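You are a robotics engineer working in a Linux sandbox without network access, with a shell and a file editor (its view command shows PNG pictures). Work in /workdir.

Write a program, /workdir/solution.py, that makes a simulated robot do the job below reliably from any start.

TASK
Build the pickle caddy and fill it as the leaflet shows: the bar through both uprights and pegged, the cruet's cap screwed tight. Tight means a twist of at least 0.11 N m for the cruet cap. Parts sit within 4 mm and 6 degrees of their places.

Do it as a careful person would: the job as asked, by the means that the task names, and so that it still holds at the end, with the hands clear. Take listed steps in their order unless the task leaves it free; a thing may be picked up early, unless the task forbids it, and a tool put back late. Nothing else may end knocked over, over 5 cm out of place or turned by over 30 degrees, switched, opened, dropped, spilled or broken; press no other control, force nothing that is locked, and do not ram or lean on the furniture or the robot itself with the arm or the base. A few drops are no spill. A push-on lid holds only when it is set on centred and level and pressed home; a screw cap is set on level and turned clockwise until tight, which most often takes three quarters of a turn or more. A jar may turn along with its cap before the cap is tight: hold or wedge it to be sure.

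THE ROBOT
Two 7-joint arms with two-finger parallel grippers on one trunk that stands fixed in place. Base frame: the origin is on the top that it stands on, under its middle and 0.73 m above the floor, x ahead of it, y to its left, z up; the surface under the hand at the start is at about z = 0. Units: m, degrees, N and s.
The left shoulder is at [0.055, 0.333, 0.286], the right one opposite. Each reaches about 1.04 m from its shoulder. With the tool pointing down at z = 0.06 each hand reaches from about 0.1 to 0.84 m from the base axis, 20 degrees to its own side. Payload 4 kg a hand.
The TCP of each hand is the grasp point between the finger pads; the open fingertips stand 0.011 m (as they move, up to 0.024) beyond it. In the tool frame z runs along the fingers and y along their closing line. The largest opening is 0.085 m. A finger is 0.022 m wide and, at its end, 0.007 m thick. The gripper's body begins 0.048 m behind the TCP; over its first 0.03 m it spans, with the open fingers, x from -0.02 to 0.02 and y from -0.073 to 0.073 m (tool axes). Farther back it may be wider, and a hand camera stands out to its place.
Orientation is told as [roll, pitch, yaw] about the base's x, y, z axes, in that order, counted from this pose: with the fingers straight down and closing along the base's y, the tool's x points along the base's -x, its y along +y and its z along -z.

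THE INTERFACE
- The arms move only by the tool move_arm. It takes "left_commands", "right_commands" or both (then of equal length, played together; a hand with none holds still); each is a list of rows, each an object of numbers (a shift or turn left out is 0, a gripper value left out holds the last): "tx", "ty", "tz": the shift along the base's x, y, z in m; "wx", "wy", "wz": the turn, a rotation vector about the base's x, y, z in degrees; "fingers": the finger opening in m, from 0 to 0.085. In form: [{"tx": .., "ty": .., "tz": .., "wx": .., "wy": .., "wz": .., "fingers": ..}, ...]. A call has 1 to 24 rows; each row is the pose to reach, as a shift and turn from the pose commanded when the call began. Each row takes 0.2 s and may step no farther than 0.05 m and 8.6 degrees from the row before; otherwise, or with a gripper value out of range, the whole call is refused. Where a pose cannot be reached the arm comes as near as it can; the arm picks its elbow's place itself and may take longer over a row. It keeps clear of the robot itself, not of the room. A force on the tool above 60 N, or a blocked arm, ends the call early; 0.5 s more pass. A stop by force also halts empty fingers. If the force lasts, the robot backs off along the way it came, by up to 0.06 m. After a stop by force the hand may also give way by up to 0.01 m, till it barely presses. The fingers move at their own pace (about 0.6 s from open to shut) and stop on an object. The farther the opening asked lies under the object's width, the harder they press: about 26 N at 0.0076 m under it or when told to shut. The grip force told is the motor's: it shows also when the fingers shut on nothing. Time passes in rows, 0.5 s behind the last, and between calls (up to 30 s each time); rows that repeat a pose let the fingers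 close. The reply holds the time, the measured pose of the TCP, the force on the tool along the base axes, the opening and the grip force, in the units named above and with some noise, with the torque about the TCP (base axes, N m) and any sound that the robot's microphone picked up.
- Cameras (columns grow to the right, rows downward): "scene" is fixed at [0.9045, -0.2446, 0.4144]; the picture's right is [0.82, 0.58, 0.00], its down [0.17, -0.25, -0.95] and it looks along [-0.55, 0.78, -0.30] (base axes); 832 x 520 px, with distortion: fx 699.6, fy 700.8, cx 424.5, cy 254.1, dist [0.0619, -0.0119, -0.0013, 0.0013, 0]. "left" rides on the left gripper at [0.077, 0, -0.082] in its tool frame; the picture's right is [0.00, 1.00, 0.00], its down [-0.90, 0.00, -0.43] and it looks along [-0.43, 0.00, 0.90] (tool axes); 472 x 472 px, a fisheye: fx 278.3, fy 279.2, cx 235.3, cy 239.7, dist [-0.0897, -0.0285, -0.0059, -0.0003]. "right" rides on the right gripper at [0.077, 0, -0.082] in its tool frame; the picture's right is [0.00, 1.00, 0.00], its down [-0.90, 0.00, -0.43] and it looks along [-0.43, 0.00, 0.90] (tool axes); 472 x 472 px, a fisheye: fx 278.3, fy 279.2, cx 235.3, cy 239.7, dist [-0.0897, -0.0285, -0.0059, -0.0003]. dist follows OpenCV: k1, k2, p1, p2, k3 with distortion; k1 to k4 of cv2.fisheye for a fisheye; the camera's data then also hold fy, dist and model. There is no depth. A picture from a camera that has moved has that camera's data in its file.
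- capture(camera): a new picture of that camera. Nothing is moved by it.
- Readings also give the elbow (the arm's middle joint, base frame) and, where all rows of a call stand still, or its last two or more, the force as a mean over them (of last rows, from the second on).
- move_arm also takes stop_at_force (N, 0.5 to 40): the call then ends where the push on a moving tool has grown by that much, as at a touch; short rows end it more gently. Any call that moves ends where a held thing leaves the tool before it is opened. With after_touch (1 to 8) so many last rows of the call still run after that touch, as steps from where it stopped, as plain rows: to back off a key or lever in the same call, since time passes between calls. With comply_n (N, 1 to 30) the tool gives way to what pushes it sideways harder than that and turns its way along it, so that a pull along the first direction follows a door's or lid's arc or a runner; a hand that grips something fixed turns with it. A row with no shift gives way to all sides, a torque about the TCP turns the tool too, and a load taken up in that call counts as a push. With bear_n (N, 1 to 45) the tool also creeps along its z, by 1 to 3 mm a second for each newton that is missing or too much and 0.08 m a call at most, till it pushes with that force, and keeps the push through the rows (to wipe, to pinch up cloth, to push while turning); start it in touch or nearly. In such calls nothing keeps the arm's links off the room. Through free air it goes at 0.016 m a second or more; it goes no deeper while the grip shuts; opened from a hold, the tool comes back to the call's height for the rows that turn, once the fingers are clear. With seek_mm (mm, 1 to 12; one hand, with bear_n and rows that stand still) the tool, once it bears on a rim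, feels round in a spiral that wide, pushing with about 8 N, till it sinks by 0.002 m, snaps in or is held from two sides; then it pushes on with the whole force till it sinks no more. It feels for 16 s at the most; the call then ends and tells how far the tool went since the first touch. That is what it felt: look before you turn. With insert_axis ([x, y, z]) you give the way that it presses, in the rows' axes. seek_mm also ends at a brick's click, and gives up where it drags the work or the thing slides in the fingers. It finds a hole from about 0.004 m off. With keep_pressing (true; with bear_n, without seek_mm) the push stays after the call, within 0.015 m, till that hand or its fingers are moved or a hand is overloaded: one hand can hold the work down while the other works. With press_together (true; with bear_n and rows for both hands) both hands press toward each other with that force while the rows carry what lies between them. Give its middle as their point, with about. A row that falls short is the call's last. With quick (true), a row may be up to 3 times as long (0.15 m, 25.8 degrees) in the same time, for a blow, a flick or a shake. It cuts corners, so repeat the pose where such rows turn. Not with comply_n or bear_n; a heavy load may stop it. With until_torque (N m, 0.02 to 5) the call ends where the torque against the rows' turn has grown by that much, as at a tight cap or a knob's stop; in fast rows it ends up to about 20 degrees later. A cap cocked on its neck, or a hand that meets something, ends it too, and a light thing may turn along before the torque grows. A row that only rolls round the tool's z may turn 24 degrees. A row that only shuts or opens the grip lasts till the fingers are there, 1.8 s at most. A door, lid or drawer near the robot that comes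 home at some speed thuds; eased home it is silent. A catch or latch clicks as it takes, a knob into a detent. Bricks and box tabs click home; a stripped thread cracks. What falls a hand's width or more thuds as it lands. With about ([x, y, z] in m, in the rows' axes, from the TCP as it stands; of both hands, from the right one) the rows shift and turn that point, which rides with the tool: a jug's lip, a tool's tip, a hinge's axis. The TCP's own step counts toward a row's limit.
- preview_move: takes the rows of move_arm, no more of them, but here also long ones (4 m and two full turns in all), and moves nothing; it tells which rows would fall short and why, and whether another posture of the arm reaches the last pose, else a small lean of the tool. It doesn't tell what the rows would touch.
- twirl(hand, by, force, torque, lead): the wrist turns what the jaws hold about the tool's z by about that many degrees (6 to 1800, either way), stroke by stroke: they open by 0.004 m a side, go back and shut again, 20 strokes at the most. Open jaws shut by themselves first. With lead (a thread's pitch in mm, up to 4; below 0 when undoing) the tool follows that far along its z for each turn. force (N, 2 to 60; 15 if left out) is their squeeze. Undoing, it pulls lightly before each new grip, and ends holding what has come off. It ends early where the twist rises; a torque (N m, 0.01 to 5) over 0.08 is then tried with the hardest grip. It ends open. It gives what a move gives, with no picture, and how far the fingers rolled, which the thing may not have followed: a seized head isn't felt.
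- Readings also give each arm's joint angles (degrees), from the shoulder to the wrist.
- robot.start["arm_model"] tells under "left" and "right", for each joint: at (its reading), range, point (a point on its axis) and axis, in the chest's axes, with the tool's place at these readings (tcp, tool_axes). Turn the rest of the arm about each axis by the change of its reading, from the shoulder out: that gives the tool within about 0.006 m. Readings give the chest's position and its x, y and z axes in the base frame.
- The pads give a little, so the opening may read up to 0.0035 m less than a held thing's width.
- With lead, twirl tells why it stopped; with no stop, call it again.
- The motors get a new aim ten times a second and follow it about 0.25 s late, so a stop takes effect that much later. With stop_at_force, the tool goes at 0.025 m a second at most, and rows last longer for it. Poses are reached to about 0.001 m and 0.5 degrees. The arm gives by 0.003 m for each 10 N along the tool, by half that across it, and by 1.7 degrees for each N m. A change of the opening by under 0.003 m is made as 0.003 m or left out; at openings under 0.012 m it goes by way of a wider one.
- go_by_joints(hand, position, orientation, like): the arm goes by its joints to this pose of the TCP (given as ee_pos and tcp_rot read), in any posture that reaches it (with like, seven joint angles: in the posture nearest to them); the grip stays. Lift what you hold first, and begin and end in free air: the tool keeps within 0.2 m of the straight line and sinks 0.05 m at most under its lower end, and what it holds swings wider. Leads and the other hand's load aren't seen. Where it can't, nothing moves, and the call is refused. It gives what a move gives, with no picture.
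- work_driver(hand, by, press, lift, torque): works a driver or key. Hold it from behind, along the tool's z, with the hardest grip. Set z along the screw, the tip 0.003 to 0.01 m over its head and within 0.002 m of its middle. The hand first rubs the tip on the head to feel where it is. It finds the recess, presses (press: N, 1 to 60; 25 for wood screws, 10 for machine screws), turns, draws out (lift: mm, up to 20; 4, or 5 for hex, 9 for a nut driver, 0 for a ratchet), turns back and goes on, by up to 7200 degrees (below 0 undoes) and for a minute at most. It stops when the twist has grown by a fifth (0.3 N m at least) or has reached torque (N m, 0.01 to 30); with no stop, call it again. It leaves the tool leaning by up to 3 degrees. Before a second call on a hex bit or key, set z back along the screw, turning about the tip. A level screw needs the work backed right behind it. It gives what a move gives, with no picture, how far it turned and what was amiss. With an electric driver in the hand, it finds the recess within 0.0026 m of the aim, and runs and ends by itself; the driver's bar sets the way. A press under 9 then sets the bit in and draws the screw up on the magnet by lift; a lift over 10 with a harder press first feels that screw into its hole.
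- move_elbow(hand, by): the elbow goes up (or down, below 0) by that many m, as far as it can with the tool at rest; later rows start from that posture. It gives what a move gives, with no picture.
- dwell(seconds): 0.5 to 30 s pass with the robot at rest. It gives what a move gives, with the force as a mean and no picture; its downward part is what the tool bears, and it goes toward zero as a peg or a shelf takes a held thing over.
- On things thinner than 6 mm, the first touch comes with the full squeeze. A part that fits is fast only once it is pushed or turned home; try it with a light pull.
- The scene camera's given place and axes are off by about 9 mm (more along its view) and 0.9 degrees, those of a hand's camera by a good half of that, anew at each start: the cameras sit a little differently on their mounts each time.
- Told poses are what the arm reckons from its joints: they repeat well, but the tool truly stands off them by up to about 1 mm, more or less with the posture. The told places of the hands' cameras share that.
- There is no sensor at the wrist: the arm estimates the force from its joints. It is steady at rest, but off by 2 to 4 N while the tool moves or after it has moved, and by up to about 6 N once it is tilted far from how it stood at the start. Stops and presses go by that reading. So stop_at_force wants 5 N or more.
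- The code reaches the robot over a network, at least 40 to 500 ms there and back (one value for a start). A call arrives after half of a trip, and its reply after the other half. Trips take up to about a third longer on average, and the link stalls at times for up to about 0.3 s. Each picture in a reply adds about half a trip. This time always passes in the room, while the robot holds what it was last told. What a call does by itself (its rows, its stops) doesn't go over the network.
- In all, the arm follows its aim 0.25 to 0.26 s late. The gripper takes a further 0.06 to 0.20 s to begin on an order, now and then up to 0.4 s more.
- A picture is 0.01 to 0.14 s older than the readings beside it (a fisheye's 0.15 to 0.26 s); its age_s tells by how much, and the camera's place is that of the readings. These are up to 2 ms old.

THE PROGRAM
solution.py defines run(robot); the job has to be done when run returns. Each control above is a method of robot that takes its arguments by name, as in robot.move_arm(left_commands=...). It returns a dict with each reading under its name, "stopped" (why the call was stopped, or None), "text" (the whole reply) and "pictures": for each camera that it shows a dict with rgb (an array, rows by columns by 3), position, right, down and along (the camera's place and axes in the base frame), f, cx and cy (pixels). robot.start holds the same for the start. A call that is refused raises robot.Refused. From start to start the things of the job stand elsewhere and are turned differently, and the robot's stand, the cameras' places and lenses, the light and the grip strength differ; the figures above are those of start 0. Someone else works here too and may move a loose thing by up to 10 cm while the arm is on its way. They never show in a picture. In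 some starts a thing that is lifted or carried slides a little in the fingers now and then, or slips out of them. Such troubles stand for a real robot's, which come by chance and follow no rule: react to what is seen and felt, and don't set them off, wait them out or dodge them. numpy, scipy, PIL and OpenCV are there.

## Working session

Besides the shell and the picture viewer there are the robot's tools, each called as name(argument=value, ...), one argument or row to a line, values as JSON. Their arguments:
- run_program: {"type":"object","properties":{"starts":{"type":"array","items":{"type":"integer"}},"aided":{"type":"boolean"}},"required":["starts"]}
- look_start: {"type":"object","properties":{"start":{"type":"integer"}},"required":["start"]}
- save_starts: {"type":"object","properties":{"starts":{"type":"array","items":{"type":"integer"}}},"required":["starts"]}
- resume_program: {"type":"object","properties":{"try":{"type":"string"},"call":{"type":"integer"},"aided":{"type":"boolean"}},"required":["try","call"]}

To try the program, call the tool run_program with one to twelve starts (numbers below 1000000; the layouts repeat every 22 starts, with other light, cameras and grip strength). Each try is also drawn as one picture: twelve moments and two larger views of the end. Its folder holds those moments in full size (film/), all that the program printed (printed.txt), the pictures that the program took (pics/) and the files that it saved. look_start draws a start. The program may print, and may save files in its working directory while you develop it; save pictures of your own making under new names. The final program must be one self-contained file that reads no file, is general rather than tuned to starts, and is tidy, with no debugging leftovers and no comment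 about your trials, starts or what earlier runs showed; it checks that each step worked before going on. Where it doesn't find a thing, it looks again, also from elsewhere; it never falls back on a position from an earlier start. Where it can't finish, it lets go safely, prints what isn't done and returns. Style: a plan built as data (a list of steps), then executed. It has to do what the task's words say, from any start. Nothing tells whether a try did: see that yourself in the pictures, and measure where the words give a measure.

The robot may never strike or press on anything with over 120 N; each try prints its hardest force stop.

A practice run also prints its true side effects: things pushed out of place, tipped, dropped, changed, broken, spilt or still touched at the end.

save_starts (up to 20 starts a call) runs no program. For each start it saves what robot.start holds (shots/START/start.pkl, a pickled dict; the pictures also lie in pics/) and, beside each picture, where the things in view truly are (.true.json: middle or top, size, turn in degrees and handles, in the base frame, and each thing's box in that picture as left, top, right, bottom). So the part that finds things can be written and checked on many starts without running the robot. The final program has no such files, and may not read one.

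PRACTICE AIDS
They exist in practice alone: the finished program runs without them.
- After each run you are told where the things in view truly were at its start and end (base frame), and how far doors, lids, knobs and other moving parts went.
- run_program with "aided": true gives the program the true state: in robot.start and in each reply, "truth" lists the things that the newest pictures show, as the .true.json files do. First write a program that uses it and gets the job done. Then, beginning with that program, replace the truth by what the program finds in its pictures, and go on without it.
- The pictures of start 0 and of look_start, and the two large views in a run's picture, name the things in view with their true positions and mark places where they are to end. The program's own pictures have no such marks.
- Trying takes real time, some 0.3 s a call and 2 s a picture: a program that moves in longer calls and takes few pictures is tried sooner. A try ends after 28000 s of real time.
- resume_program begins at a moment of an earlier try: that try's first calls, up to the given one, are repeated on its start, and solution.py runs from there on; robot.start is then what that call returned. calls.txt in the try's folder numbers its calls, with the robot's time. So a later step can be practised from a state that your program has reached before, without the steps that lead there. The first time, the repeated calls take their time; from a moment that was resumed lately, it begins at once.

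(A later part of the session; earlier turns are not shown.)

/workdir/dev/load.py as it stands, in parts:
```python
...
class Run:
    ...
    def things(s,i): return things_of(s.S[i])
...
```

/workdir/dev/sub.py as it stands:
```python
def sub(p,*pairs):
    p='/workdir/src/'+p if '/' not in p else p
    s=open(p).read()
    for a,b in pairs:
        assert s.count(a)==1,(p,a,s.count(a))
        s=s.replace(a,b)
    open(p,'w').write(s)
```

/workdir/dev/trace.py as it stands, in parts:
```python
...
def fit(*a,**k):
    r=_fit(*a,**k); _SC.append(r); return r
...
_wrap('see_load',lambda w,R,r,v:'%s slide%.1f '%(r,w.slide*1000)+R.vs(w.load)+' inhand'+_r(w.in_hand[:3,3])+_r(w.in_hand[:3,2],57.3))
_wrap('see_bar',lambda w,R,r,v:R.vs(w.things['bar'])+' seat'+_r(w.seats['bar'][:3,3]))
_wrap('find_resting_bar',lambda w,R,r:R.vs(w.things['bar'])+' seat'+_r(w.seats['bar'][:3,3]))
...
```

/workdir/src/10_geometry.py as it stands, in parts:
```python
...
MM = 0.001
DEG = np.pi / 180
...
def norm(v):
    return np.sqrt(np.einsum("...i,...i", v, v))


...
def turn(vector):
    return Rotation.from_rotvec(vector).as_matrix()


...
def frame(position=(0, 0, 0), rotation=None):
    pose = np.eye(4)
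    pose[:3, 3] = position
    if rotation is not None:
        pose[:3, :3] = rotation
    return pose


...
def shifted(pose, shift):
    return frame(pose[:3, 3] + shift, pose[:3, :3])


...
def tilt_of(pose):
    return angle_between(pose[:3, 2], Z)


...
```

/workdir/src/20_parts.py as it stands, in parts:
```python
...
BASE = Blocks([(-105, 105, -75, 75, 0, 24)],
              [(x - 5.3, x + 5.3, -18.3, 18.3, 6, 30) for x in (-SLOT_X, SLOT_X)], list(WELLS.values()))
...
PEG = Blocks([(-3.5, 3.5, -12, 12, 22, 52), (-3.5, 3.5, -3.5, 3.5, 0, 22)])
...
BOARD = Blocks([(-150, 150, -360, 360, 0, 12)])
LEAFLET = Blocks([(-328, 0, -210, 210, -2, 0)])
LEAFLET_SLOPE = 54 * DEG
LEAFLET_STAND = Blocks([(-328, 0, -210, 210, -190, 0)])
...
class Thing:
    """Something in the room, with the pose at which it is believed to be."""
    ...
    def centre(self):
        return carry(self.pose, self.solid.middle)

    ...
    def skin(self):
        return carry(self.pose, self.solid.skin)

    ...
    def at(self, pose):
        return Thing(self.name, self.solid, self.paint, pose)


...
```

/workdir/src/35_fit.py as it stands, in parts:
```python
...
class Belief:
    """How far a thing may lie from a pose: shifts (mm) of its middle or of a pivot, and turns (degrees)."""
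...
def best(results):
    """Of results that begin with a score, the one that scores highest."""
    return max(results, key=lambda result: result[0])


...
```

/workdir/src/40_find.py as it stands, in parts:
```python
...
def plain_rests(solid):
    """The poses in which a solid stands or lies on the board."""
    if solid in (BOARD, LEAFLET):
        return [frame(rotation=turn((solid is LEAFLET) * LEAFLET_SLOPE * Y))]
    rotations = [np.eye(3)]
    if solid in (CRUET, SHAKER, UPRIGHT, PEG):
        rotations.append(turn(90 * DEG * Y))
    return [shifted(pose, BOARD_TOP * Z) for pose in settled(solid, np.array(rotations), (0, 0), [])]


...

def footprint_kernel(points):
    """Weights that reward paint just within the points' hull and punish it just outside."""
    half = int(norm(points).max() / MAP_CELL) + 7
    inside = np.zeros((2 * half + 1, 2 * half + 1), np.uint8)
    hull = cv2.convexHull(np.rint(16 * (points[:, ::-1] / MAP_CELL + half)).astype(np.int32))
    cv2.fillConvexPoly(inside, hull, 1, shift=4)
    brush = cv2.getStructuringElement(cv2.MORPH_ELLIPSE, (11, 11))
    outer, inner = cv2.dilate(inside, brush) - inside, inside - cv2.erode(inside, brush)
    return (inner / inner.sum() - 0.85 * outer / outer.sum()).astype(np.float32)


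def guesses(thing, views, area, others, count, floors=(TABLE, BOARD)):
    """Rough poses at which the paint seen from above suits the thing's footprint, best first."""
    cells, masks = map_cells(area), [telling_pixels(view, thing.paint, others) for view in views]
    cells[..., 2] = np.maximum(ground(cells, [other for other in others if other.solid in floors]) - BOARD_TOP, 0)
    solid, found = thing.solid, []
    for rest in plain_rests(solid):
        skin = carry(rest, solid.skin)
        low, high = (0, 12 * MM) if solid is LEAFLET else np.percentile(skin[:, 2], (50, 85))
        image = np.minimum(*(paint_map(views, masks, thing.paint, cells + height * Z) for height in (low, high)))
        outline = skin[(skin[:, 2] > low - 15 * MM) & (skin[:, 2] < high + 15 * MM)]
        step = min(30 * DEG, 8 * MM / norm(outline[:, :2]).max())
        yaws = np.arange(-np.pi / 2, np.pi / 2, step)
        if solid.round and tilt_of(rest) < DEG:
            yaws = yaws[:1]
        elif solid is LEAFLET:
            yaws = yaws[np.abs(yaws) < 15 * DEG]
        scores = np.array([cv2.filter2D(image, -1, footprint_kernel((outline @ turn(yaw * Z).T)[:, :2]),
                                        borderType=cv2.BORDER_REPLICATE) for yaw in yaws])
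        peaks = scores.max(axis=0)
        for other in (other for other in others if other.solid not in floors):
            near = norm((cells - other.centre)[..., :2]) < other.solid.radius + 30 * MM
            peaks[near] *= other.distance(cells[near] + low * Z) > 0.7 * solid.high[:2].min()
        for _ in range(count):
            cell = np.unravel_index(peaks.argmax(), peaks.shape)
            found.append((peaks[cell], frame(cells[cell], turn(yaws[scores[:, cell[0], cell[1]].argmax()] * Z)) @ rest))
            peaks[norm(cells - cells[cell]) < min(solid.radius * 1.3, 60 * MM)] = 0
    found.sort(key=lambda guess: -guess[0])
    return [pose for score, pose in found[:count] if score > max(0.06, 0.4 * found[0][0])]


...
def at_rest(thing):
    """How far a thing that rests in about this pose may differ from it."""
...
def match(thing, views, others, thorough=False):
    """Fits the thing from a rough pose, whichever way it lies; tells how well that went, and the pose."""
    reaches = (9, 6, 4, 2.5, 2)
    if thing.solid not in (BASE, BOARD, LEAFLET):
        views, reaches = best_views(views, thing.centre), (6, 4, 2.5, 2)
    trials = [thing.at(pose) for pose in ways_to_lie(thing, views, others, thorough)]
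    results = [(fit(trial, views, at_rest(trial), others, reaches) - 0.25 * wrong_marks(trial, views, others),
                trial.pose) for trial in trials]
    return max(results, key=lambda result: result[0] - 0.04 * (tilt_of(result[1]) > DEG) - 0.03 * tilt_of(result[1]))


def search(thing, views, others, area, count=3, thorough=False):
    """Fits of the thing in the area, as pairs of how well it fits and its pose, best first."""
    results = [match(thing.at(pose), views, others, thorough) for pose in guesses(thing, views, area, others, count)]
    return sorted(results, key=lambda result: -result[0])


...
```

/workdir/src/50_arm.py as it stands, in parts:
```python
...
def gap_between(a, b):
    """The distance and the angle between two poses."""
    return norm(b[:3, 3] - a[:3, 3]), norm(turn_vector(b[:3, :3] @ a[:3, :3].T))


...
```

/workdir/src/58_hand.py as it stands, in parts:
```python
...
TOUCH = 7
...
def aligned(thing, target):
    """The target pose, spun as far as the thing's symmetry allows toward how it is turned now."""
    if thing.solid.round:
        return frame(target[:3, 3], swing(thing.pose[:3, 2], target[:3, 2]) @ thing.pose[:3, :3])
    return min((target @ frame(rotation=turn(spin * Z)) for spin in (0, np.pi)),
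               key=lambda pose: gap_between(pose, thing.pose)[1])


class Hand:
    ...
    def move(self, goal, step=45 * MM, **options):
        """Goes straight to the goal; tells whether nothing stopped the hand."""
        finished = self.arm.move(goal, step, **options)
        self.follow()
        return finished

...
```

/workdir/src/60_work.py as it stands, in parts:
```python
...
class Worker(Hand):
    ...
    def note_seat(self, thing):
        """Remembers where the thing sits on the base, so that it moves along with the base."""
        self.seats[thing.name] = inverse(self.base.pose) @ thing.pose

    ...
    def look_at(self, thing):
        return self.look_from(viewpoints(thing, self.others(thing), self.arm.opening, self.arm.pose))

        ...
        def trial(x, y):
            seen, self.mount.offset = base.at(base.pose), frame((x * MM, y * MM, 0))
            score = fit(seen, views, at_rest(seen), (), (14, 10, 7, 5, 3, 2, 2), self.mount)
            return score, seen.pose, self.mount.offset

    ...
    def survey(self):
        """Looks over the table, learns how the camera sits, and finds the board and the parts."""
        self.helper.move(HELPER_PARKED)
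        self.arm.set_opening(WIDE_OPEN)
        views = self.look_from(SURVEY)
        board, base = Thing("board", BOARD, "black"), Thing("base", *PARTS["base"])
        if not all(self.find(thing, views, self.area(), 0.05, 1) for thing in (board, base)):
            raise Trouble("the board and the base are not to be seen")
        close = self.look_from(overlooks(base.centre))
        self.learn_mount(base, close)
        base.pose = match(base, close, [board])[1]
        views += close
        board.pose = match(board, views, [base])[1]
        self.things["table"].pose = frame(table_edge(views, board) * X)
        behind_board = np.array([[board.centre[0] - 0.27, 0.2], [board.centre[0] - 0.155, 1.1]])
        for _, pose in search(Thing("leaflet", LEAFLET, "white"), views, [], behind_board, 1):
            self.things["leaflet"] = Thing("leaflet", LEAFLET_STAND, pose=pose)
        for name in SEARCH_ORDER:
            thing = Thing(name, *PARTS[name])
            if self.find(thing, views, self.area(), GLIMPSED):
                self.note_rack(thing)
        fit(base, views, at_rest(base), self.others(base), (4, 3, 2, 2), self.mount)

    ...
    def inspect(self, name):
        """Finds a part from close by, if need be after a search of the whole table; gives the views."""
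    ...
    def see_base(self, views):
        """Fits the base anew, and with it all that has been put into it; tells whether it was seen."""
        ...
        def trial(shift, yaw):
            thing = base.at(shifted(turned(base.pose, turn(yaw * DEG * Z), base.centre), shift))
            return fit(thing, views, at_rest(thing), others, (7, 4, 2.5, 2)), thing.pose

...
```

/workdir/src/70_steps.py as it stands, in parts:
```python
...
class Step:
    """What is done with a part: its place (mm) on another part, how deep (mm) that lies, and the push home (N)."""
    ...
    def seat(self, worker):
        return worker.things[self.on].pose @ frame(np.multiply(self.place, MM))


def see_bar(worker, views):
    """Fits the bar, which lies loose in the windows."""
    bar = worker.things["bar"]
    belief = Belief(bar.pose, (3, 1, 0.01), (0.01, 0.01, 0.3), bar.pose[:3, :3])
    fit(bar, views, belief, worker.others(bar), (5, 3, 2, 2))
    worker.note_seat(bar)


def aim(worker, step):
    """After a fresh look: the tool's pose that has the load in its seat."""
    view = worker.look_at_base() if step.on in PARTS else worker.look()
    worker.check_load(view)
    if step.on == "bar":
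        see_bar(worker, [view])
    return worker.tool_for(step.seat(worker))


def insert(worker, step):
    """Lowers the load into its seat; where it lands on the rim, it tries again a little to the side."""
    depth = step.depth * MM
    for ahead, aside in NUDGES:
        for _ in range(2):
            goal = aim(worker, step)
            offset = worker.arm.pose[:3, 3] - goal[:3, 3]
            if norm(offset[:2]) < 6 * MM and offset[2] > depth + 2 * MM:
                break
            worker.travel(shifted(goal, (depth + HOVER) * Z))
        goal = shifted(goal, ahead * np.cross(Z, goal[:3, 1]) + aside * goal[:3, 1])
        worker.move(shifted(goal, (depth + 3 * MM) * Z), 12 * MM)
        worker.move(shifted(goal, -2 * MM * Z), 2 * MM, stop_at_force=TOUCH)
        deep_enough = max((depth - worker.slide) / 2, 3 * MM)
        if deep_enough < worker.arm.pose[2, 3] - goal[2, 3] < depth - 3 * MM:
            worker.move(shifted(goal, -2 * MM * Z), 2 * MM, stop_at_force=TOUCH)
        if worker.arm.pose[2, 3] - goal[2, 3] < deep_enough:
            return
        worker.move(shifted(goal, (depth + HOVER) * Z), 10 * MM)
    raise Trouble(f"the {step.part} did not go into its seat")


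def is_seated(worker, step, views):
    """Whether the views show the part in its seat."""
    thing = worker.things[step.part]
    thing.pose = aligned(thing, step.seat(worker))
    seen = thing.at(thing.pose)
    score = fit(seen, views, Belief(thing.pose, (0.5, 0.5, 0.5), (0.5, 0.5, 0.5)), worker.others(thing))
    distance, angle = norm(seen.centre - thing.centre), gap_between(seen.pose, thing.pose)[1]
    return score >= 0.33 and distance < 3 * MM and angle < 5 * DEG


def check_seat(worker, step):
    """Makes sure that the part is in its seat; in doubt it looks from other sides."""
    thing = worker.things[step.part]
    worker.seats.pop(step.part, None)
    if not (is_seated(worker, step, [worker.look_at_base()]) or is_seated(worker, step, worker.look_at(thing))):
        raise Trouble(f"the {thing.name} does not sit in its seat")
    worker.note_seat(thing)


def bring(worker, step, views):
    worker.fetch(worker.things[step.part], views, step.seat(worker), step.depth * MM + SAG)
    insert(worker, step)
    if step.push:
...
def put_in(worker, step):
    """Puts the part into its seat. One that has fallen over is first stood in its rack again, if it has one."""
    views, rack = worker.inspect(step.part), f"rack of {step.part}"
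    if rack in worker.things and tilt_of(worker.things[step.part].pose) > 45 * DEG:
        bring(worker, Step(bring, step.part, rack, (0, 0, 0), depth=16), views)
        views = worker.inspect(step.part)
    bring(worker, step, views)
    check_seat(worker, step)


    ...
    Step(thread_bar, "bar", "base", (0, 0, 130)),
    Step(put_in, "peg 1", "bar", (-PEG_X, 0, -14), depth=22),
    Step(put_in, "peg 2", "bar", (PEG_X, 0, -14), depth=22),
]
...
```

```bash
cd /workdir/dev; export OMP_NUM_THREADS=1 OPENBLAS_NUM_THREADS=1; python3 - <<'E'
from sub import sub
sub('60_work.py',('''        behind_board = np.array([[board.centre[0] - 0.27, 0.2], [board.centre[0] - 0.155, 1.1]])
        for _, pose in search(Thing("leaflet", LEAFLET, "white"), views, [], behind_board, 1):
            self.things["leaflet"] = Thing("leaflet", LEAFLET_STAND, pose=pose)
''','''        self.things["leaflet"] = Thing("leaflet", LEAFLET_STAND, pose=leaflet_pose(views, board))
'''))
sub('40_find.py',('''    if solid in (BOARD, LEAFLET):
        return [frame(rotation=turn((solid is LEAFLET) * LEAFLET_SLOPE * Y))]
''','''    if solid is BOARD:
        return [frame()]
'''),('''        low, high = (0, 12 * MM) if solid is LEAFLET else np.percentile(skin[:, 2], (50, 85))
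''','''        low, high = np.percentile(skin[:, 2], (50, 85))
'''),('''        elif solid is LEAFLET:
            yaws = yaws[np.abs(yaws) < 15 * DEG]
''',''),('''    if solid in (BOARD, LEAFLET):
        return [shifted(thing.pose, aside * MM * Y) for aside in ((0,) if solid is BOARD else range(-100, 101, 20))]
''','''    if solid is BOARD:
        return [thing.pose]
'''),('''    if thing.solid not in (BASE, BOARD, LEAFLET):
        views, reaches''','''    if thing.solid not in (BASE, BOARD):
        views, reaches'''),('''def footprint_kernel(points):''','''def leaflet_pose(views, board):
    """Where the leaflet leans behind the board."""
    feet = [(board.centre[0] - behind * MM, board.centre[1] + aside * MM, 0)
            for behind in (160, 180, 200) for aside in range(-150, 151, 25)]
    trials = [Thing("leaflet", LEAFLET, "grey", frame(foot, turn(LEAFLET_SLOPE * Y))) for foot in feet]
    return best((fit(trial, views, at_rest(trial), (), (9, 6, 4, 2.5, 2)), trial.pose) for trial in trials)[1]


def footprint_kernel(points):'''))
sub('70_steps.py',('''def see_bar(worker, views):
    """Fits the bar, which lies loose in the windows."""
    bar = worker.things["bar"]
    belief = Belief(bar.pose, (3, 1, 0.01), (0.01, 0.01, 0.3), bar.pose[:3, :3])
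''','''def see_bar(worker, views, lengthwise):
    """Fits the bar, which lies loose in the windows and may have slid so far (mm) along them."""
    bar = worker.things["bar"]
    belief = Belief(bar.pose, (lengthwise, 1, 0.01), (0.01, 0.01, 0.3), bar.pose[:3, :3])
'''),('''        see_bar(worker, [view])
''','''        see_bar(worker, [view], 0.01)  # the peg hides the end of the bar, so only its sides tell
'''),('''        worker.move(shifted(goal, (depth + 3 * MM) * Z), 12 * MM)
''','''        worker.move(shifted(goal, (depth + 3 * MM) * Z), 5 * MM, stop_at_force=TOUCH + 2)
'''),('''def is_seated(worker, step, views):''','''def lies_at(thing, pose):
    seated = thing.at(aligned(thing, pose))
    return norm(seated.centre - thing.centre) < 3 * MM and gap_between(seated.pose, thing.pose)[1] < 5 * DEG


def is_seated(worker, step, views):'''),('''    distance, angle = norm(seen.centre - thing.centre), gap_between(seen.pose, thing.pose)[1]
    return score >= 0.33 and distance < 3 * MM and angle < 5 * DEG
''','''    return score >= 0.33 and lies_at(seen, thing.pose)
'''),('''    views, rack = worker.inspect(step.part), f"rack of {step.part}"
    if rack in worker.things and tilt_of(worker.things[step.part].pose) > 45 * DEG:
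''','''    views, rack = worker.inspect(step.part), f"rack of {step.part}"
    thing = worker.things[step.part]
    if lies_at(thing, step.seat(worker)):
        worker.note_seat(thing)
        return
    if rack in worker.things and tilt_of(thing.pose) > 45 * DEG:
'''),('''    check_seat(worker, step)


# ---------------------------------------------------------------- screwing''','''    check_seat(worker, step)


def put_peg_in(worker, step):
    """Looks closely at the end of the bar, and puts the peg into the hole there."""
    views = worker.look_at(Thing("peg", PEG, pose=step.seat(worker)))
    worker.see_base(views)
    see_bar(worker, views, 3)
    put_in(worker, step)


# ---------------------------------------------------------------- screwing'''),('''    Step(put_in, "peg 1"''','''    Step(put_peg_in, "peg 1"'''),('''    Step(put_in, "peg 2"''','''    Step(put_peg_in, "peg 2"'''))
E
sed -i "s/_wrap('see_bar',lambda w,R,r,v:/_wrap('see_bar',lambda w,R,r,v,l:/" trace.py
cd ..; for s in 47 40; do awk '/==== STEP cap/{f=1} /TURN_CAP/{f=0} f' runs/028_start$s/log.txt | grep -v "dwel\|capt" | cut -c1-200 | head -64; echo; done
```

```text
==== STEP cap call 251 t446
FIND_STRAYS set()
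  #252 move 16  t451 (190.5 367.4 144.1) (-2.8 -17.7 -149.4) F(0.7 1.3 -0.3) T(0.00 0.17 -0.04) op55.0 (-19 8 -1 139 -1 51 -11) 
  #255 move 14  t456 (190.8 368.1 144.2) (18.1 1.1 109.9) F(1.5 0.9 -0.1) T(0.03 0.05 0.01) op55.0 (-31 9 -13 138 0 51 88) 
LOCATE 0.78 cap (152.1 352.3 14.0) T0.0 err(0.1 -0.7 -0.0) trueT0 sc(54 48 38 33 43 46) cpu0
SET_RIGHT cap
GET_HELP False cap (152.1 352.3 14.0) T0.0 err(0.1 -0.7 -0.0) trueT0 sc() cpu1
GET_HELP False cap (152.1 352.3 14.0) T0.0 err(0.1 -0.7 -0.0) trueT0 sc() cpu3
!!!! TROUBLE the cap cannot be reached
RECOVER 
  #258 move 3  t468 (199.2 371.3 173.4) (18.1 1.1 110.0) F(0.4 0.8 -0.5) T(-0.09 -0.01 -0.04) op55.0 (-32 5 -13 134 -0 59 89) 
FIND_STRAYS set()
  #259 move 2  t469 (191.2 368.7 143.3) (18.5 0.6 110.0) F(0.4 0.9 1.5) T(-0.10 -0.04 0.16) op55.0 (-31 10 -13 138 1 51 87) 
  #262 move 14  t474 (190.7 368.7 143.9) (-2.7 -17.9 -149.6) F(1.0 0.2 -1.1) T(0.10 0.24 -0.03) op55.0 (-18 8 1 139 -1 51 -10) 
LOCATE 0.78 cap (152.2 352.4 14.0) T0.0 err(0.2 -0.6 -0.0) trueT0 sc(66 66 43 33 44 49) cpu1
SET_RIGHT cap
GET_HELP False cap (152.2 352.4 14.0) T0.0 err(0.2 -0.6 -0.0) trueT0 sc() cpu2
GET_HELP False cap (152.2 352.4 14.0) T0.0 err(0.2 -0.6 -0.0) trueT0 sc() cpu1
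!!!! TROUBLE the cap cannot be reached
RECOVER 
  #265 move 3  t483 (199.9 372.5 172.5) (-2.7 -17.9 -149.7) F(-0.1 -0.9 -1.3) T(0.19 -0.09 -0.16) op55.0 (-18 5 1 134 -1 59 -10) 
FIND_STRAYS set()
  #266 move 2  t484 (191.1 367.9 144.0) (-2.7 -18.0 -149.7) F(-0.1 0.4 0.9) T(0.02 -0.10 0.09) op55.0 (-18 8 1 139 -1 51 -10) 
  #269 move 14  t489 (191.9 368.6 143.7) (18.2 0.8 110.3) F(1.1 1.7 -0.5) T(-0.19 0.04 0.01) op55.0 (-33 9 -15 138 1 51 86) 
LOCATE 0.79 cap (152.2 352.3 14.0) T0.0 err(0.2 -0.7 0.0) trueT0 sc(65 52 37 33 51 55) cpu0
SET_RIGHT cap
GET_HELP False cap (152.2 352.3 14.0) T0.0 err(0.2 -0.7 0.0) trueT0 sc() cpu2
GET_HELP False cap (152.2 352.3 14.0) T0.0 err(0.2 -0.7 0.0) trueT0 sc() cpu2
!!!! TROUBLE the cap cannot be reached
RECOVER 
  #272 move 2  t498 (200.0 371.9 172.2) (18.1 0.8 110.3) F(-0.1 -0.3 -1.1) T(-0.01 0.00 0.00) op55.0 (-33 6 -15 134 0 59 88) 
FIND_STRAYS set()
  #273 move 2  t500 (190.9 368.2 143.1) (18.4 0.7 110.2) F(1.2 0.8 0.5) T(0.02 0.05 0.07) op55.0 (-32 10 -15 138 1 51 86) 
  #276 move 14  t505 (190.9 368.3 144.3) (-2.5 -18.0 -149.8) F(0.6 0.5 0.5) T(0.02 0.09 0.03) op55.0 (-20 8 -0 139 -1 51 -10) 
LOCATE 0.79 cap (152.1 352.2 14.0) T0.0 err(0.1 -0.8 -0.0) trueT0 sc(66 65 39 37 36 48) cpu1
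SET_RIGHT cap
  #279 move 20  t514 (299.7 850.4 280.0) (0.1 0.1 -9.7) F(-0.2 -0.2 0.1) T(0.03 -0.02 -0.11) op55.0 (-49 40 36 58 -22 88 -91) 
  #280 go_b 0 positi=[0.4, -0.22, 0.33] orient=[-0.0, 0.0, -0.0] like=[18, 7, 0, 95, 0, 78, 162] t515 (299.9 849.9 280.1) (0.1 0.1 -9.7) F(-0.1 0.2 1.3) T(0.00 0.02 -0.12) op55.0 (-49 40 36 58 -22 88 
  #281 move R 24  t521 (177.5 340.5 80.2) (0.2 -14.9 175.4) F(1.4 -0.6 1.6) T(-0.09 0.16 0.05) op50.6 (79 67 21 37 -34 84 -69) 
  #282 move R 1  t522 (170.5 350.3 77.7) (-0.5 -14.7 173.4) F(1.5 -1.8 2.1) T(0.10 0.16 -0.07) op50.6 (80 68 21 36 -34 82 -72) 
  #283 move 0 by=0.1 t524 (299.9 849.9 280.1) (0.1 0.1 -9.7) F(-0.1 0.2 1.2) T(0.00 0.02 -0.12) op55.0 (-49 40 36 58 -22 88 -91) ['right hand out of reach, approached as far as the arm can: row 1']
  #284 move R 1  t525 (167.6 350.5 67.0) (0.0 -15.2 173.3) F(1.1 -0.8 1.4) T(0.00 0.02 -0.16) op50.6 (79 69 20 36 -33 82 -72) 
  #285 move R 8 stop_a=8 t527 (157.3 351.9 28.6) (0.0 -15.2 173.3) F(1.2 -0.7 1.6) T(0.06 0.14 -0.05) op50.6 (80 71 19 38 -34 77 -71) 
  #286 move R 1  t529 (158.2 351.7 29.0) (0.2 -14.9 173.2) F(0.7 -1.1 1.7) T(0.10 0.15 -0.11) op31.7 (80 71 19 38 -33 78 -71) 
  #287 move R 5  t530 (157.5 351.4 53.1) (0.2 -14.9 173.2) F(1.0 -0.6 1.8) T(-0.06 0.18 -0.13) op31.7 (80 69 19 37 -33 80 -72) 
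  #288 move R 11  t533 (349.0 277.6 65.1) (0.0 -15.0 150.0) F(0.4 -1.6 1.7) T(0.04 0.07 0.10) op31.7 (65 64 22 48 -36 75 -74) 
  #289 move R 1  t534 (348.7 276.2 61.1) (0.0 -15.0 150.0) F(1.0 -1.1 2.1) T(-0.04 0.10 0.09) op31.7 (65 64 22 48 -36 74 -73) 
  #290 move R 14 stop_a=7 t538 (349.7 277.1 41.1) (0.0 -15.0 150.0) F(1.9 -0.5 2.4) T(-0.07 0.34 0.12) op31.7 (65 66 22 48 -37 73 -73) ["stopped in row 14 (right hand): the force on the tool changed b
  #291 move R 1  t540 (349.7 277.1 41.0) (0.0 -15.0 150.0) F(1.9 -0.3 1.9) T(-0.06 0.33 0.11) op41.3 (65 66 22 48 -37 73 -73) 
  #292 move R 4  t541 (361.0 270.4 88.8) (0.4 -14.7 149.8) F(-0.2 -1.4 0.2) T(-0.05 -0.04 -0.10) op41.3 (64 63 22 45 -35 78 -74) 
  #293 move R 2  t542 (367.2 266.9 118.1) (0.4 -14.7 149.9) F(0.5 0.0 0.4) T(-0.16 0.02 -0.07) op41.3 (63 62 22 43 -34 82 -75) 
  #294 move R 7  t544 (367.8 266.6 279.2) (0.4 -14.6 149.9) F(0.4 -0.6 -0.7) T(-0.14 0.06 -0.08) op41.3 (57 64 20 4 -35 112 -91) 
  #295 move R 24  t550 (451.9 -155.7 319.0) (-0.2 -3.4 -43.8) F(1.5 -0.4 1.4) T(0.01 0.34 -0.03) op41.3 (27 16 1 86 3 78 110) 
  #296 move R 6  t552 (399.5 -219.9 330.4) (0.2 0.0 0.2) F(1.5 -0.6 0.9) T(-0.01 0.20 -0.02) op41.3 (14 7 -4 95 0 78 162) 
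GET_HELP True cap (344.3 280.0 26.1) T0.2 err(192.3 -73.0 12.1) trueT0 sc() cpu2
  #297 move 17  t557 (344.0 279.5 122.5) (0.1 0.1 -110.0) F(0.6 1.0 0.9) T(-0.09 0.16 0.03) op55.0 (15 15 6 131 -3 34 -77) 
  #300 move 11  t561 (344.3 279.6 122.6) (0.0 -0.1 169.6) F(1.0 0.2 1.1) T(0.01 0.10 -0.02) op55.0 (-1 16 -13 130 6 35 -6) 
LOCATE 0.76 cap (344.4 279.9 26.0) T0.0 err(-0.6 -0.1 0.0) trueT0 sc(79 76 28 26 47 49) cpu1
TAKE cap cost3.0 grip[0, 0, 8] tilt0 roll6>0
  #303 move 2  t565 (344.3 279.2 88.0) (0.1 -0.2 163.9) F(0.5 1.0 1.7) T(-0.04 0.15 0.05) op50.6 (0 22 -12 132 10 27 -4) 
  #306 move 1  t568 (344.1 281.2 77.2) (0.1 -0.2 165.9) F(0.9 -1.1 0.4) T(0.25 0.13 0.06) op50.6 (1 23 -11 133 10 24 -6) 
  #307 move 8 stop_a=8 t570 (345.3 279.8 38.5) (-0.4 0.1 165.8) F(0.2 0.4 0.4) T(-0.04 0.03 0.13) op50.6 (5 30 -6 135 13 15 -9) 
  #308 move 1  t572 (345.3 279.7 38.4) (-0.4 0.2 165.8) F(0.4 0.4 0.5) T(-0.07 0.06 0.10) op31.7 (6 30 -6 135 13 15 -10) 
TAKE cap (344.4 280.1 26.0) T0.0 err(-0.6 0.1 0.0) trueT0 sc(73 75) cpu0

==== STEP cap call 233 t379
FIND_STRAYS set()
  #234 move 16  t384 (193.7 374.8 148.9) (-16.6 -6.4 -89.1) F(-0.5 -1.5 2.2) T(0.28 -0.19 -0.12) op54.7 (6 8 29 138 -4 52 -64) 
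  #237 move 8  t388 (193.8 340.4 148.5) (-14.4 -11.0 -148.9) F(-2.6 -0.3 1.3) T(-0.18 -0.41 -0.02) op54.7 (18 6 13 140 5 51 -38) 
LOCATE 0.80 cap (155.4 357.4 19.2) T33.9 err(0.4 -0.6 -0.8) trueT29 sc(80 79 47 32 41 32) cpu0
SET_RIGHT cap
  #240 move 20  t396 (300.2 850.4 279.6) (-0.1 -0.2 -9.9) F(0.8 -0.8 1.1) T(0.09 0.04 -0.08) op54.7 (-44 43 50 58 -32 91 -86) 
  #241 go_b 0 positi=[0.4, -0.22, 0.33] orient=[-0.0, 0.0, -0.0] like=[18, 7, 0, 95, 0, 78, 162] t398 (299.7 850.2 279.8) (0.0 -0.2 -9.9) F(-0.2 0.6 1.3) T(-0.09 -0.20 -0.15) op54.7 (-44 43 50 58 -32 
  #242 move R 24  t404 (177.2 244.4 109.4) (-17.4 -13.9 -178.1) F(0.2 1.3 -0.2) T(-0.42 0.10 -0.05) op49.9 (76 42 13 89 -41 46 -40) 
  #243 move R 4  t405 (164.6 325.9 81.9) (-20.7 -16.0 156.2) F(0.3 0.2 -1.2) T(-0.24 0.21 0.01) op49.9 (86 48 18 86 -49 33 -64) 
  #244 move 0 by=0.1 t406 (299.7 850.2 279.8) (0.0 -0.2 -9.9) F(-0.1 0.6 1.3) T(-0.09 -0.20 -0.13) op54.7 (-44 43 50 58 -32 90 -86) ['right hand out of reach, approached as far as the arm can: row 1']
  #245 move R 1  t407 (164.9 330.5 71.7) (-20.6 -15.5 156.2) F(0.0 0.1 0.5) T(-0.23 0.15 0.11) op49.9 (80 48 7 85 -35 28 -74) 
  #246 move R 8 stop_a=8 t409 (161.3 341.3 50.2) (-20.7 -15.6 156.3) F(0.3 0.0 -0.4) T(-0.27 0.00 0.08) op49.9 (80 52 6 83 -36 27 -74) ["right hand out of reach, approached as far as the arm can: row 
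!!!! TROUBLE the hand was held up on its way to the cap
  #247 move R 2  t410 (164.1 328.4 76.8) (-20.5 -15.6 156.2) F(0.1 1.5 -0.4) T(-0.44 -0.04 -0.01) op50.4 (80 48 7 85 -35 28 -74) 
  #248 move R 9  t412 (164.1 329.0 186.3) (-20.4 -15.7 156.2) F(0.1 0.8 0.5) T(-0.25 0.11 0.06) op49.9 (83 39 13 79 -30 43 -83) ['right hand out of reach, approached as far as the arm can: row 5 (row 
  #249 move R 24  t417 (408.6 -193.3 313.4) (-1.9 -1.8 -20.1) F(0.8 1.6 0.4) T(-0.02 0.35 0.02) op49.9 (9 10 -17 94 6 76 132) 
  #250 move R 3  t419 (400.0 -219.8 329.2) (0.0 0.0 0.3) F(-1.4 0.9 -0.1) T(-0.12 -0.14 -0.04) op49.9 (2 8 -18 95 2 78 160) 
RECOVER 
  #251 move 3  t420 (299.6 850.3 310.7) (0.0 -0.2 -9.9) F(-0.8 -0.9 -0.3) T(0.00 -0.22 -0.13) op54.7 (-46 42 50 53 -31 96 -87) 
FIND_STRAYS set()
  #252 move 14  t424 (194.5 373.3 148.4) (-16.5 -6.7 -89.4) F(-0.1 0.9 1.8) T(-0.23 -0.06 -0.03) op54.7 (8 8 31 138 -5 52 -63) 
  #255 move 8  t428 (194.3 341.0 149.1) (-14.6 -11.1 -148.6) F(-0.6 0.5 2.7) T(-0.30 -0.22 -0.05) op54.7 (20 7 15 140 5 52 -38) 
LOCATE 0.81 cap (155.0 357.1 18.4) T34.6 err(-0.0 -0.9 -1.6) trueT29 sc(81 58 47 41 39 44) cpu1
SET_RIGHT cap
  #258 move 20  t436 (299.6 850.4 279.4) (-0.2 0.3 -10.0) F(-1.1 -0.8 2.1) T(0.15 -0.32 0.01) op54.7 (-44 44 51 58 -32 91 -85) 
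  #259 go_b 0 positi=[0.4, -0.22, 0.33] orient=[-0.0, 0.0, -0.0] like=[18, 7, 0, 95, 0, 78, 162] t438 (299.5 850.5 280.4) (-0.1 0.3 -10.1) F(-1.2 -1.3 1.8) T(0.02 -0.34 0.03) op54.7 (-44 44 51 58 -32 
  #260 move R 24  t443 (175.8 244.8 108.2) (-17.9 -13.6 -178.0) F(1.1 2.1 -0.3) T(-0.55 0.01 0.41) op49.9 (76 42 12 90 -40 45 -40) 
  #261 move R 4  t445 (163.8 325.9 80.8) (-21.2 -15.2 156.6) F(1.0 2.5 0.8) T(-0.48 0.27 0.23) op49.9 (87 48 19 86 -50 32 -64) 
  #262 move 0 by=0.1 t446 (299.5 850.5 280.4) (-0.1 0.3 -10.1) F(-1.1 -1.4 1.9) T(0.05 -0.35 0.02) op54.7 (-44 44 51 58 -32 91 -85) ['right hand out of reach, approached as far as the arm can: row 1']
  #263 move R 1  t447 (163.7 330.9 71.0) (-20.6 -14.9 156.5) F(2.0 1.6 0.4) T(-0.54 0.39 0.22) op49.9 (82 49 9 84 -38 29 -73) 
  #264 move R 8 stop_a=8 t449 (161.1 338.6 53.2) (-20.7 -15.4 156.6) F(0.2 2.3 0.6) T(-0.51 0.20 -0.01) op49.9 (81 51 8 83 -38 27 -72) ["right hand out of reach, approached as far as the arm can: row 
!!!! TROUBLE the hand was held up on its way to the cap
  #265 move R 2  t450 (163.3 326.0 79.8) (-20.7 -15.4 156.5) F(0.0 1.5 -0.2) T(-0.47 0.06 -0.01) op49.9 (81 47 9 85 -38 29 -72) 
  #266 move R 9  t451 (163.6 326.3 187.8) (-20.7 -15.3 156.6) F(-1.0 1.3 1.4) T(-0.54 -0.32 0.11) op49.9 (85 39 15 80 -32 43 -81) ['right hand out of reach, approached as far as the arm can: row 5 (ro
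  #267 move R 24  t457 (408.5 -192.8 313.4) (-1.9 -1.6 -19.4) F(-0.9 1.9 0.7) T(-0.14 0.17 0.00) op49.9 (14 10 -12 94 5 76 134) 
  #268 move R 3  t458 (398.9 -219.7 329.1) (-0.1 -0.1 0.0) F(-0.4 -0.2 1.5) T(0.18 0.07 -0.14) op49.9 (7 7 -12 95 2 78 160) 
RECOVER 
  #269 move 3  t459 (299.6 849.9 310.3) (-0.1 0.3 -10.1) F(-1.2 0.7 -0.3) T(-0.23 -0.39 -0.30) op54.7 (-45 43 51 53 -32 96 -86) 
FIND_STRAYS set()
  #270 move 14  t463 (193.8 373.6 147.9) (-16.7 -7.0 -89.1) F(-1.8 -1.1 3.0) T(0.05 -0.47 -0.14) op54.7 (9 8 33 139 -5 52 -62) 
  #273 move 8  t467 (193.8 341.0 148.5) (-14.6 -10.7 -148.8) F(-1.0 -0.2 1.5) T(-0.27 -0.17 -0.16) op54.7 (21 6 16 140 5 51 -38) 
LOCATE 0.80 cap (154.9 357.4 18.5) T34.7 err(-0.1 -0.6 -1.5) trueT29 sc(80 73 43 32 39 33) cpu1
SET_RIGHT cap
  #276 move 20  t477 (299.8 850.2 279.4) (0.0 0.0 -10.1) F(-2.1 -1.5 0.9) T(0.15 -0.37 0.00) op54.7 (-43 44 52 58 -33 91 -84) 
  #277 go_b 0 positi=[0.4, -0.22, 0.33] orient=[-0.0, 0.0, -0.0] like=[18, 7, 0, 95, 0, 78, 162] t478 (300.2 849.8 279.8) (0.1 -0.1 -10.2) F(-1.6 -1.3 2.2) T(0.02 -0.25 -0.13) op54.7 (-43 44 52 58 -33
  #278 move R 24  t484 (175.2 246.6 108.8) (-18.1 -13.1 -178.2) F(0.1 1.0 0.6) T(-0.27 -0.14 0.13) op50.4 (77 42 13 90 -41 45 -40) 
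  #279 move R 4  t486 (163.5 325.7 80.2) (-21.2 -15.3 156.6) F(1.9 0.9 1.4) T(-0.37 0.07 0.21) op49.9 (86 48 18 86 -49 32 -64) 
  #280 move 0 by=0.1 t487 (300.2 849.8 279.7) (0.1 -0.1 -10.2) F(-1.6 -1.1 2.0) T(0.00 -0.23 -0.14) op54.7 (-43 44 52 58 -33 91 -84) ['right hand out of reach, approached as far as the arm can: row 1'
  #281 move R 1  t488 (163.9 330.8 71.3) (-20.7 -15.0 156.5) F(0.4 0.8 0.7) T(-0.39 0.02 0.19) op50.4 (80 48 7 84 -34 28 -75) 
  #282 move R 8 stop_a=8 t489 (161.3 338.5 54.6) (-20.7 -15.0 156.5) F(0.2 0.5 0.4) T(-0.25 -0.07 0.14) op49.9 (80 51 6 83 -34 27 -75) ["right hand out of reach, approached as far as the arm can: row 
!!!! TROUBLE the hand was held up on its way to the cap
  #283 move R 2  t490 (163.8 325.3 81.7) (-21.3 -15.3 156.7) F(-1.0 1.7 -1.5) T(-0.35 0.05 -0.02) op50.4 (80 47 6 86 -34 27 -75) 
  #284 move R 8  t492 (163.6 325.6 186.1) (-21.3 -15.2 156.7) F(0.2 0.3 -0.4) T(-0.30 0.07 0.19) op49.9 (83 39 12 80 -29 41 -82) ['right hand out of reach, approached as far as the arm can: row 5 (row
  #285 move R 24  t498 (407.1 -193.3 313.1) (-1.7 -1.7 -20.2) F(-0.2 1.4 -0.5) T(-0.40 -0.16 0.18) op50.4 (11 10 -15 95 5 76 133) 
  #286 move R 4  t499 (400.1 -219.2 329.3) (-0.1 0.4 0.2) F(-0.2 2.8 -0.3) T(-0.27 0.13 0.04) op49.9 (4 8 -16 94 2 79 160) 
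RECOVER 
  #287 move 3  t500 (300.4 849.6 310.4) (0.1 -0.1 -10.2) F(-0.9 -0.9 1.3) T(0.10 -0.06 -0.16) op54.7 (-44 43 52 53 -33 96 -86) 
FIND_STRAYS set()
  #288 move 14  t504 (193.7 373.4 147.8) (-16.7 -6.7 -89.1) F(1.1 -0.2 2.6) T(-0.05 0.03 -0.13) op54.7 (10 8 34 139 -5 52 -62) 
  #291 move 8  t508 (194.1 341.4 148.6) (-14.5 -10.7 -148.5) F(-1.1 -0.4 2.9) T(-0.15 -0.30 -0.03) op54.7 (23 6 18 140 5 51 -38) 
LOCATE 0.77 cap (154.9 357.4 19.1) T33.2 err(-0.1 -0.6 -0.9) trueT29 sc(77 56 47 35 31 42) cpu1
SET_RIGHT cap
  #294 move 20  t520 (299.5 849.8 279.6) (0.1 -0.5 -10.1) F(-1.3 0.0 1.3) T(-0.14 -0.32 -0.18) op54.7 (-42 44 54 59 -35 91 -83) 
```

```bash
cd /workdir; export OMP_NUM_THREADS=1 OPENBLAS_NUM_THREADS=1; awk '/==== STEP cap/{f=1} /TURN_CAP/{f=0} f' runs/028_start40/log.txt | grep -v "dwel\|capt" | cut -c1-230 | sed -n 64,100p; grep -n "#246" runs/028_start40/log.txt; cat dev/t11.py; grep -l "prev" runs/*/log.txt | head -3; grep -rl preview dev/*.py old* 2>/dev/null | head
```

```text
  #294 move 20  t520 (299.5 849.8 279.6) (0.1 -0.5 -10.1) F(-1.3 0.0 1.3) T(-0.14 -0.32 -0.18) op54.7 (-42 44 54 59 -35 91 -83) 
  #295 go_b 0 positi=[0.4, -0.22, 0.33] orient=[-0.0, 0.0, -0.0] like=[18, 7, 0, 95, 0, 78, 162] t521 (299.6 849.7 279.8) (0.1 -0.4 -10.1) F(-1.8 0.1 1.5) T(-0.14 -0.37 -0.15) op54.7 (-42 44 54 59 -35 91 -83) 
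  #296 move R 24  t527 (178.9 343.1 89.0) (-3.9 -11.8 178.7) F(-0.6 1.3 0.9) T(-0.39 -0.08 -0.04) op49.9 (82 63 22 44 -33 77 -64) 
  #297 move R 1  t528 (173.3 351.6 86.6) (-4.1 -11.9 176.2) F(-0.1 1.2 0.6) T(-0.34 -0.16 0.06) op49.9 (82 64 23 43 -34 76 -67) 
  #298 move 0 by=0.1 t530 (299.6 849.7 279.8) (0.1 -0.4 -10.1) F(-1.8 0.0 1.5) T(-0.13 -0.39 -0.16) op54.7 (-42 44 54 59 -35 91 -83) ['right hand out of reach, approached as far as the arm can: row 1']
  #299 move R 1  t530 (170.0 353.0 77.4) (-3.5 -11.9 176.7) F(0.6 1.0 2.3) T(-0.31 -0.04 -0.03) op50.4 (82 65 21 42 -32 76 -68) 
  #300 move R 9 stop_a=8 t533 (163.6 355.3 37.2) (-3.8 -12.4 176.1) F(-0.2 2.1 -0.3) T(-0.33 -0.02 0.07) op49.9 (82 67 20 44 -33 71 -67) 
  #301 move R 1  t534 (163.5 355.4 37.6) (-4.2 -12.0 176.2) F(-0.8 0.5 -0.1) T(-0.18 -0.05 0.08) op32.0 (82 67 20 45 -33 70 -67) 
  #302 move R 4  t535 (163.1 355.6 62.1) (-4.3 -12.0 176.2) F(0.1 1.8 -0.6) T(-0.44 -0.08 0.08) op32.0 (82 65 20 44 -32 73 -68) 
  #303 move R 16  t539 (344.6 365.3 62.1) (0.3 -45.2 90.1) F(0.0 -1.7 -0.1) T(-0.03 -0.13 0.22) op32.0 (62 56 6 83 -93 26 -67) 
  #304 move R 1  t540 (343.8 364.5 56.8) (-0.2 -44.8 90.5) F(2.1 -1.9 0.8) T(-0.07 0.17 0.37) op32.0 (62 57 6 83 -94 25 -66) 
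  #305 move R 13 stop_a=7 t544 (343.9 366.7 36.5) (-0.2 -45.2 90.7) F(1.6 0.0 0.4) T(-0.38 0.24 0.38) op32.0 (62 59 5 83 -98 25 -61) ["stopped in row 13 (right hand): the force on the tool changed by as much as was asked; the comm
  #306 move R 1  t545 (344.8 365.7 36.3) (-0.2 -45.2 90.6) F(1.2 0.1 -0.4) T(-0.38 0.20 0.29) op40.8 (62 59 5 83 -98 25 -60) 
  #307 move R 4  t547 (344.6 329.9 71.9) (-0.3 -45.2 90.7) F(0.8 -0.9 -1.9) T(-0.11 0.10 0.25) op40.8 (60 53 4 90 -98 26 -58) 
  #308 move R 2  t548 (344.6 308.3 92.9) (-0.2 -45.2 90.6) F(0.8 0.1 -1.6) T(-0.22 0.00 0.23) op40.8 (58 49 4 94 -97 27 -58) 
  #309 move R 8  t550 (344.1 308.6 279.5) (-0.2 -45.1 90.7) F(0.7 -0.4 -0.8) T(-0.39 0.11 0.30) op40.8 (67 33 19 85 -62 40 -103) 
  #310 move R 24  t555 (417.5 -204.2 295.8) (-0.1 -14.5 -84.8) F(-0.1 1.2 0.2) T(0.00 0.04 0.17) op40.8 (30 15 0 93 13 78 62) 
  #311 move R 12  t558 (399.9 -219.8 329.8) (0.0 0.1 0.0) F(-0.5 1.3 0.3) T(-0.16 0.00 0.17) op40.8 (9 7 -10 95 1 78 161) 
GET_HELP True cap (343.8 384.1 25.7) T0.2 err(188.8 26.1 5.7) trueT29 sc() cpu3
  #312 move 17  t563 (344.0 383.8 122.5) (0.1 0.1 -90.0) F(-0.6 -0.7 2.5) T(-0.06 -0.34 -0.06) op54.7 (19 17 36 131 -17 36 -60) 
  #315 move 11  t567 (344.3 383.5 122.6) (-0.2 -0.1 -170.2) F(-1.4 1.1 2.3) T(-0.28 -0.27 -0.09) op54.7 (2 16 16 131 -7 35 9) 
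LOCATE 0.80 cap (344.7 381.7 26.0) T0.0 err(-0.3 -0.3 -0.0) trueT0 sc(75 80 32 35 40 40) cpu0
TAKE cap cost3.0 grip[0, 0, 8] tilt0 roll-33>-39
  #318 move 5  t571 (344.6 382.1 87.8) (0.1 0.1 -137.0) F(-0.4 0.0 2.0) T(-0.06 -0.13 -0.09) op49.9 (6 21 21 134 -17 27 -14) 
  #321 move 1  t574 (343.7 382.2 76.9) (0.1 0.0 -136.1) F(-1.0 -1.5 2.5) T(0.07 -0.26 -0.07) op49.9 (5 23 20 134 -18 25 -14) 
  #322 move 8 stop_a=8 t576 (345.3 381.3 39.1) (0.1 0.0 -136.1) F(-1.2 0.1 2.9) T(-0.05 -0.24 0.10) op49.9 (-1 30 13 136 -24 16 -9) 
  #323 move 1  t578 (345.3 381.3 39.3) (-0.2 0.1 -136.1) F(-2.2 0.0 1.9) T(-0.13 -0.29 -0.14) op31.7 (0 30 14 136 -24 17 -10) 
TAKE cap (344.7 381.7 26.0) T0.0 err(-0.3 -0.3 -0.0) trueT0 sc(80 81) cpu0
  #324 move 4  t579 (344.8 381.1 63.1) (-0.1 0.1 -136.1) F(-2.2 0.7 1.7) T(-0.14 -0.35 -0.21) op31.7 (4 26 18 135 -20 22 -12) 
  #325 move 16  t583 (375.1 610.7 139.9) (-0.1 -0.2 -100.4) F(-0.4 -0.9 3.1) T(-0.02 -0.11 -0.02) op31.7 (-17 30 36 106 -22 51 -16) 
SEE_BASE base (407.7 648.1 24.0) T0.0 err(-0.3 -0.9 0.0) trueT0 yawerr0.3 sc(86) cpu0
SEE_LOAD True slide-0.0 cap (375.2 609.6 127.0) T0.4 err(0.2 -0.4 -0.0) trueT0 inhand(-0.9 0.2 27.3)(0.1 -0.2 -57.3) sc(79) cpu0
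  #328 move 2  t586 (374.4 610.0 121.5) (-0.5 0.0 -100.5) F(-0.2 -1.5 0.7) T(0.07 0.05 -0.09) op31.7 (-17 32 35 108 -23 48 -16) 
  #329 move 5 stop_a=7 t587 (374.9 610.7 113.3) (-0.2 0.3 -100.1) F(-1.4 -1.1 4.0) T(0.00 -0.16 -0.12) op31.7 (-18 32 34 108 -24 47 -15) 
INSERT height -0.5 sc(86 79) cpu0
  #330 move 4 bear_n=7 t589 (375.1 610.9 113.2) (-0.2 0.2 -100.2) F(-0.9 -1.7 6.1) T(-0.03 -0.04 -0.14) op31.7 (-18 32 34 108 -24 47 -15) 
  #331 move 1  t590 (374.8 610.7 113.3) (-0.1 0.4 -100.2) F(-0.7 0.3 4.1) T(0.04 -0.28 -0.12) op31.7 (-18 32 34 109 -24 46 -15) 
348:  #246 move R 8 stop_a=8 t409 (161.3 341.3 50.2) (-20.7 -15.6 156.3) F(0.3 0.0 -0.4) T(-0.27 0.00 0.08) op49.9 (80 52 6 83 -36 27 -74) ["right hand out of reach, approached as far as the arm can: row 6 (row 6: the arm would meet the robot's body; short by 0.005 m and 0.0 degrees)"]
from load import *
import re
for run in sys.argv[1:]:
    R=Run(run); log=open(glob.glob(f'/workdir/runs/{run}/log.txt')[0]).read()
    k=log.index('SET_RIGHT cap'); call=int(re.search(r'#(\d+)',log[k:]).group(1))
    i=min([c for c in R.caps if c>call] or [R.caps[-1]]); i0=max(c for c in R.caps if c<call)
    T=R.things(i0); m=re.findall(r'LOCATE.* cap \((.*?)\) T([\d.]+)',log[:k])[-1]
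    cap=T['cap']; V=[R.view(c) for c in R.caps if c<call][-2:]
    w=Worker.__new__(Worker); w.things=T; w.failed_takes=[]; w.seats={}; w.load=None
    w.locate(cap,V)
    print(run,m,np.round(cap.centre*1e3),round(tilt_of(cap.pose)/DEG),'axis',np.round(cap.pose[:3,2],2),flush=True)
    H={n:o.at(mirrored(o.pose)) for n,o in T.items()}; twin=H['cap']; others=[o for o in H.values() if o is not twin]
    def tell(name,hold,t0,f=lambda p:p):
        if not hold: return print('  ',name,'none','%.1fs'%(time.time()-t0),flush=True)
        t=f(hold.take); print('  ',name,'cost %.1f'%hold.cost,hold.grip.point,hold.grip.depth,'tcp',np.round(t[:3,3]*1e3),'wrist',np.round(backed(t,.309)[:3,3]*1e3),'roll %.0f'%(polar(hold.take)[3]/DEG),'goal tilt',round(tilt_of(hold.goal)/DEG),'%.1fs'%(time.time()-t0),flush=True)
    t0=time.time(); tell('helper',find_hold(twin,map(mirrored,w.better_rests(cap,HELPER_REACH)),others,GRIPS[CAP]),t0,mirrored)
    t0=time.time(); tell('left',find_hold(cap,w.better_rests(cap),w.others(cap),GRIPS[CAP]),t0)
runs/025_start3/log.txt
dev/e3.py
```

```bash
cd /workdir; for d in runs/02[3-8]_start*; do if grep -q GET_HELP $d/log.txt 2>/dev/null; then echo "$d L$(( ${d##*start} % 22 ))"; grep -A3 "by=0.1" $d/log.txt | grep "stop_a=8" | cut -c1-260 | sed 's/F(.*op/op/' ; fi; done
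```

```text
runs/024_start12 L12
runs/024_start18 L18
runs/024_start3 L3
runs/026_start17 L17
  #302 move R 8 stop_a=8 t481 (183.7 361.9 27.8) (-0.2 20.1 -37.4) op49.9 (72 65 1 52 -23 58 83) 
runs/026_start20 L20
  #268 move R 8 stop_a=8 t463 (183.6 366.8 28.7) (0.0 19.9 -37.5) op50.0 (73 66 4 50 -26 60 83) 
runs/026_start7 L7
  #262 move R 8 stop_a=8 t493 (155.3 299.0 29.8) (0.2 -9.9 -175.3) op50.0 (84 63 20 56 -29 69 -58) 
runs/027_start23 L1
runs/027_start25 L3
runs/027_start27 L5
runs/027_start28 L6
runs/027_start29 L7
  #362 move R 8 stop_a=8 t676 (159.1 296.5 28.1) (0.1 -20.3 174.1) op50.0 (80 64 22 57 -42 72 -58) 
runs/027_start34 L12
  #390 move R 8 stop_a=8 t922 (162.0 335.7 36.8) (-23.5 -2.4 -119.5) op49.9 (75 64 10 56 -37 64 7) 
runs/028_start39 L17
  #304 move R 8 stop_a=8 t511 (183.7 361.2 29.1) (0.0 15.1 -39.6) op49.9 (73 65 -3 50 -13 59 73) 
runs/028_start40 L18
  #246 move R 8 stop_a=8 t409 (161.3 341.3 50.2) (-20.7 -15.6 156.3) op49.9 (80 52 6 83 -36 27 -74) ["right hand out of reach, approached as far as the arm can: row 6 (row 6: the arm would meet the robot's body; short by 0.00
  #264 move R 8 stop_a=8 t449 (161.1 338.6 53.2) (-20.7 -15.4 156.6) op49.9 (81 51 8 83 -38 27 -72) ["right hand out of reach, approached as far as the arm can: row 5 (row 5: the arm would meet the robot's body; short by 0.00
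  #282 move R 8 stop_a=8 t489 (161.3 338.5 54.6) (-20.7 -15.0 156.5) op49.9 (80 51 6 83 -34 27 -75) ["right hand out of reach, approached as far as the arm can: row 5 (row 5: the arm would meet the robot's body; short by 0.00
  #300 move R 9 stop_a=8 t533 (163.6 355.3 37.2) (-3.8 -12.4 176.1) op49.9 (82 67 20 44 -33 71 -67) 
runs/028_start41 L19
runs/028_start42 L20
  #279 move R 8 stop_a=8 t554 (182.5 369.1 29.4) (-0.1 14.9 -38.4) op50.0 (73 67 -2 46 -13 62 73) 
runs/028_start47 L3
  #285 move R 8 stop_a=8 t527 (157.3 351.9 28.6) (0.0 -15.2 173.3) op50.6 (80 71 19 38 -34 77 -71) 
runs/028_start51 L7
  #271 move R 8 stop_a=8 t506 (157.1 298.8 29.0) (0.1 -14.9 -174.7) op50.0 (77 64 6 52 -20 70 -60) 
runs/028_start55 L11
  #281 move R 8 stop_a=8 t462 (171.8 348.4 34.0) (-15.4 -17.4 169.8) op50.6 (75 58 6 68 -35 45 -62) 
```

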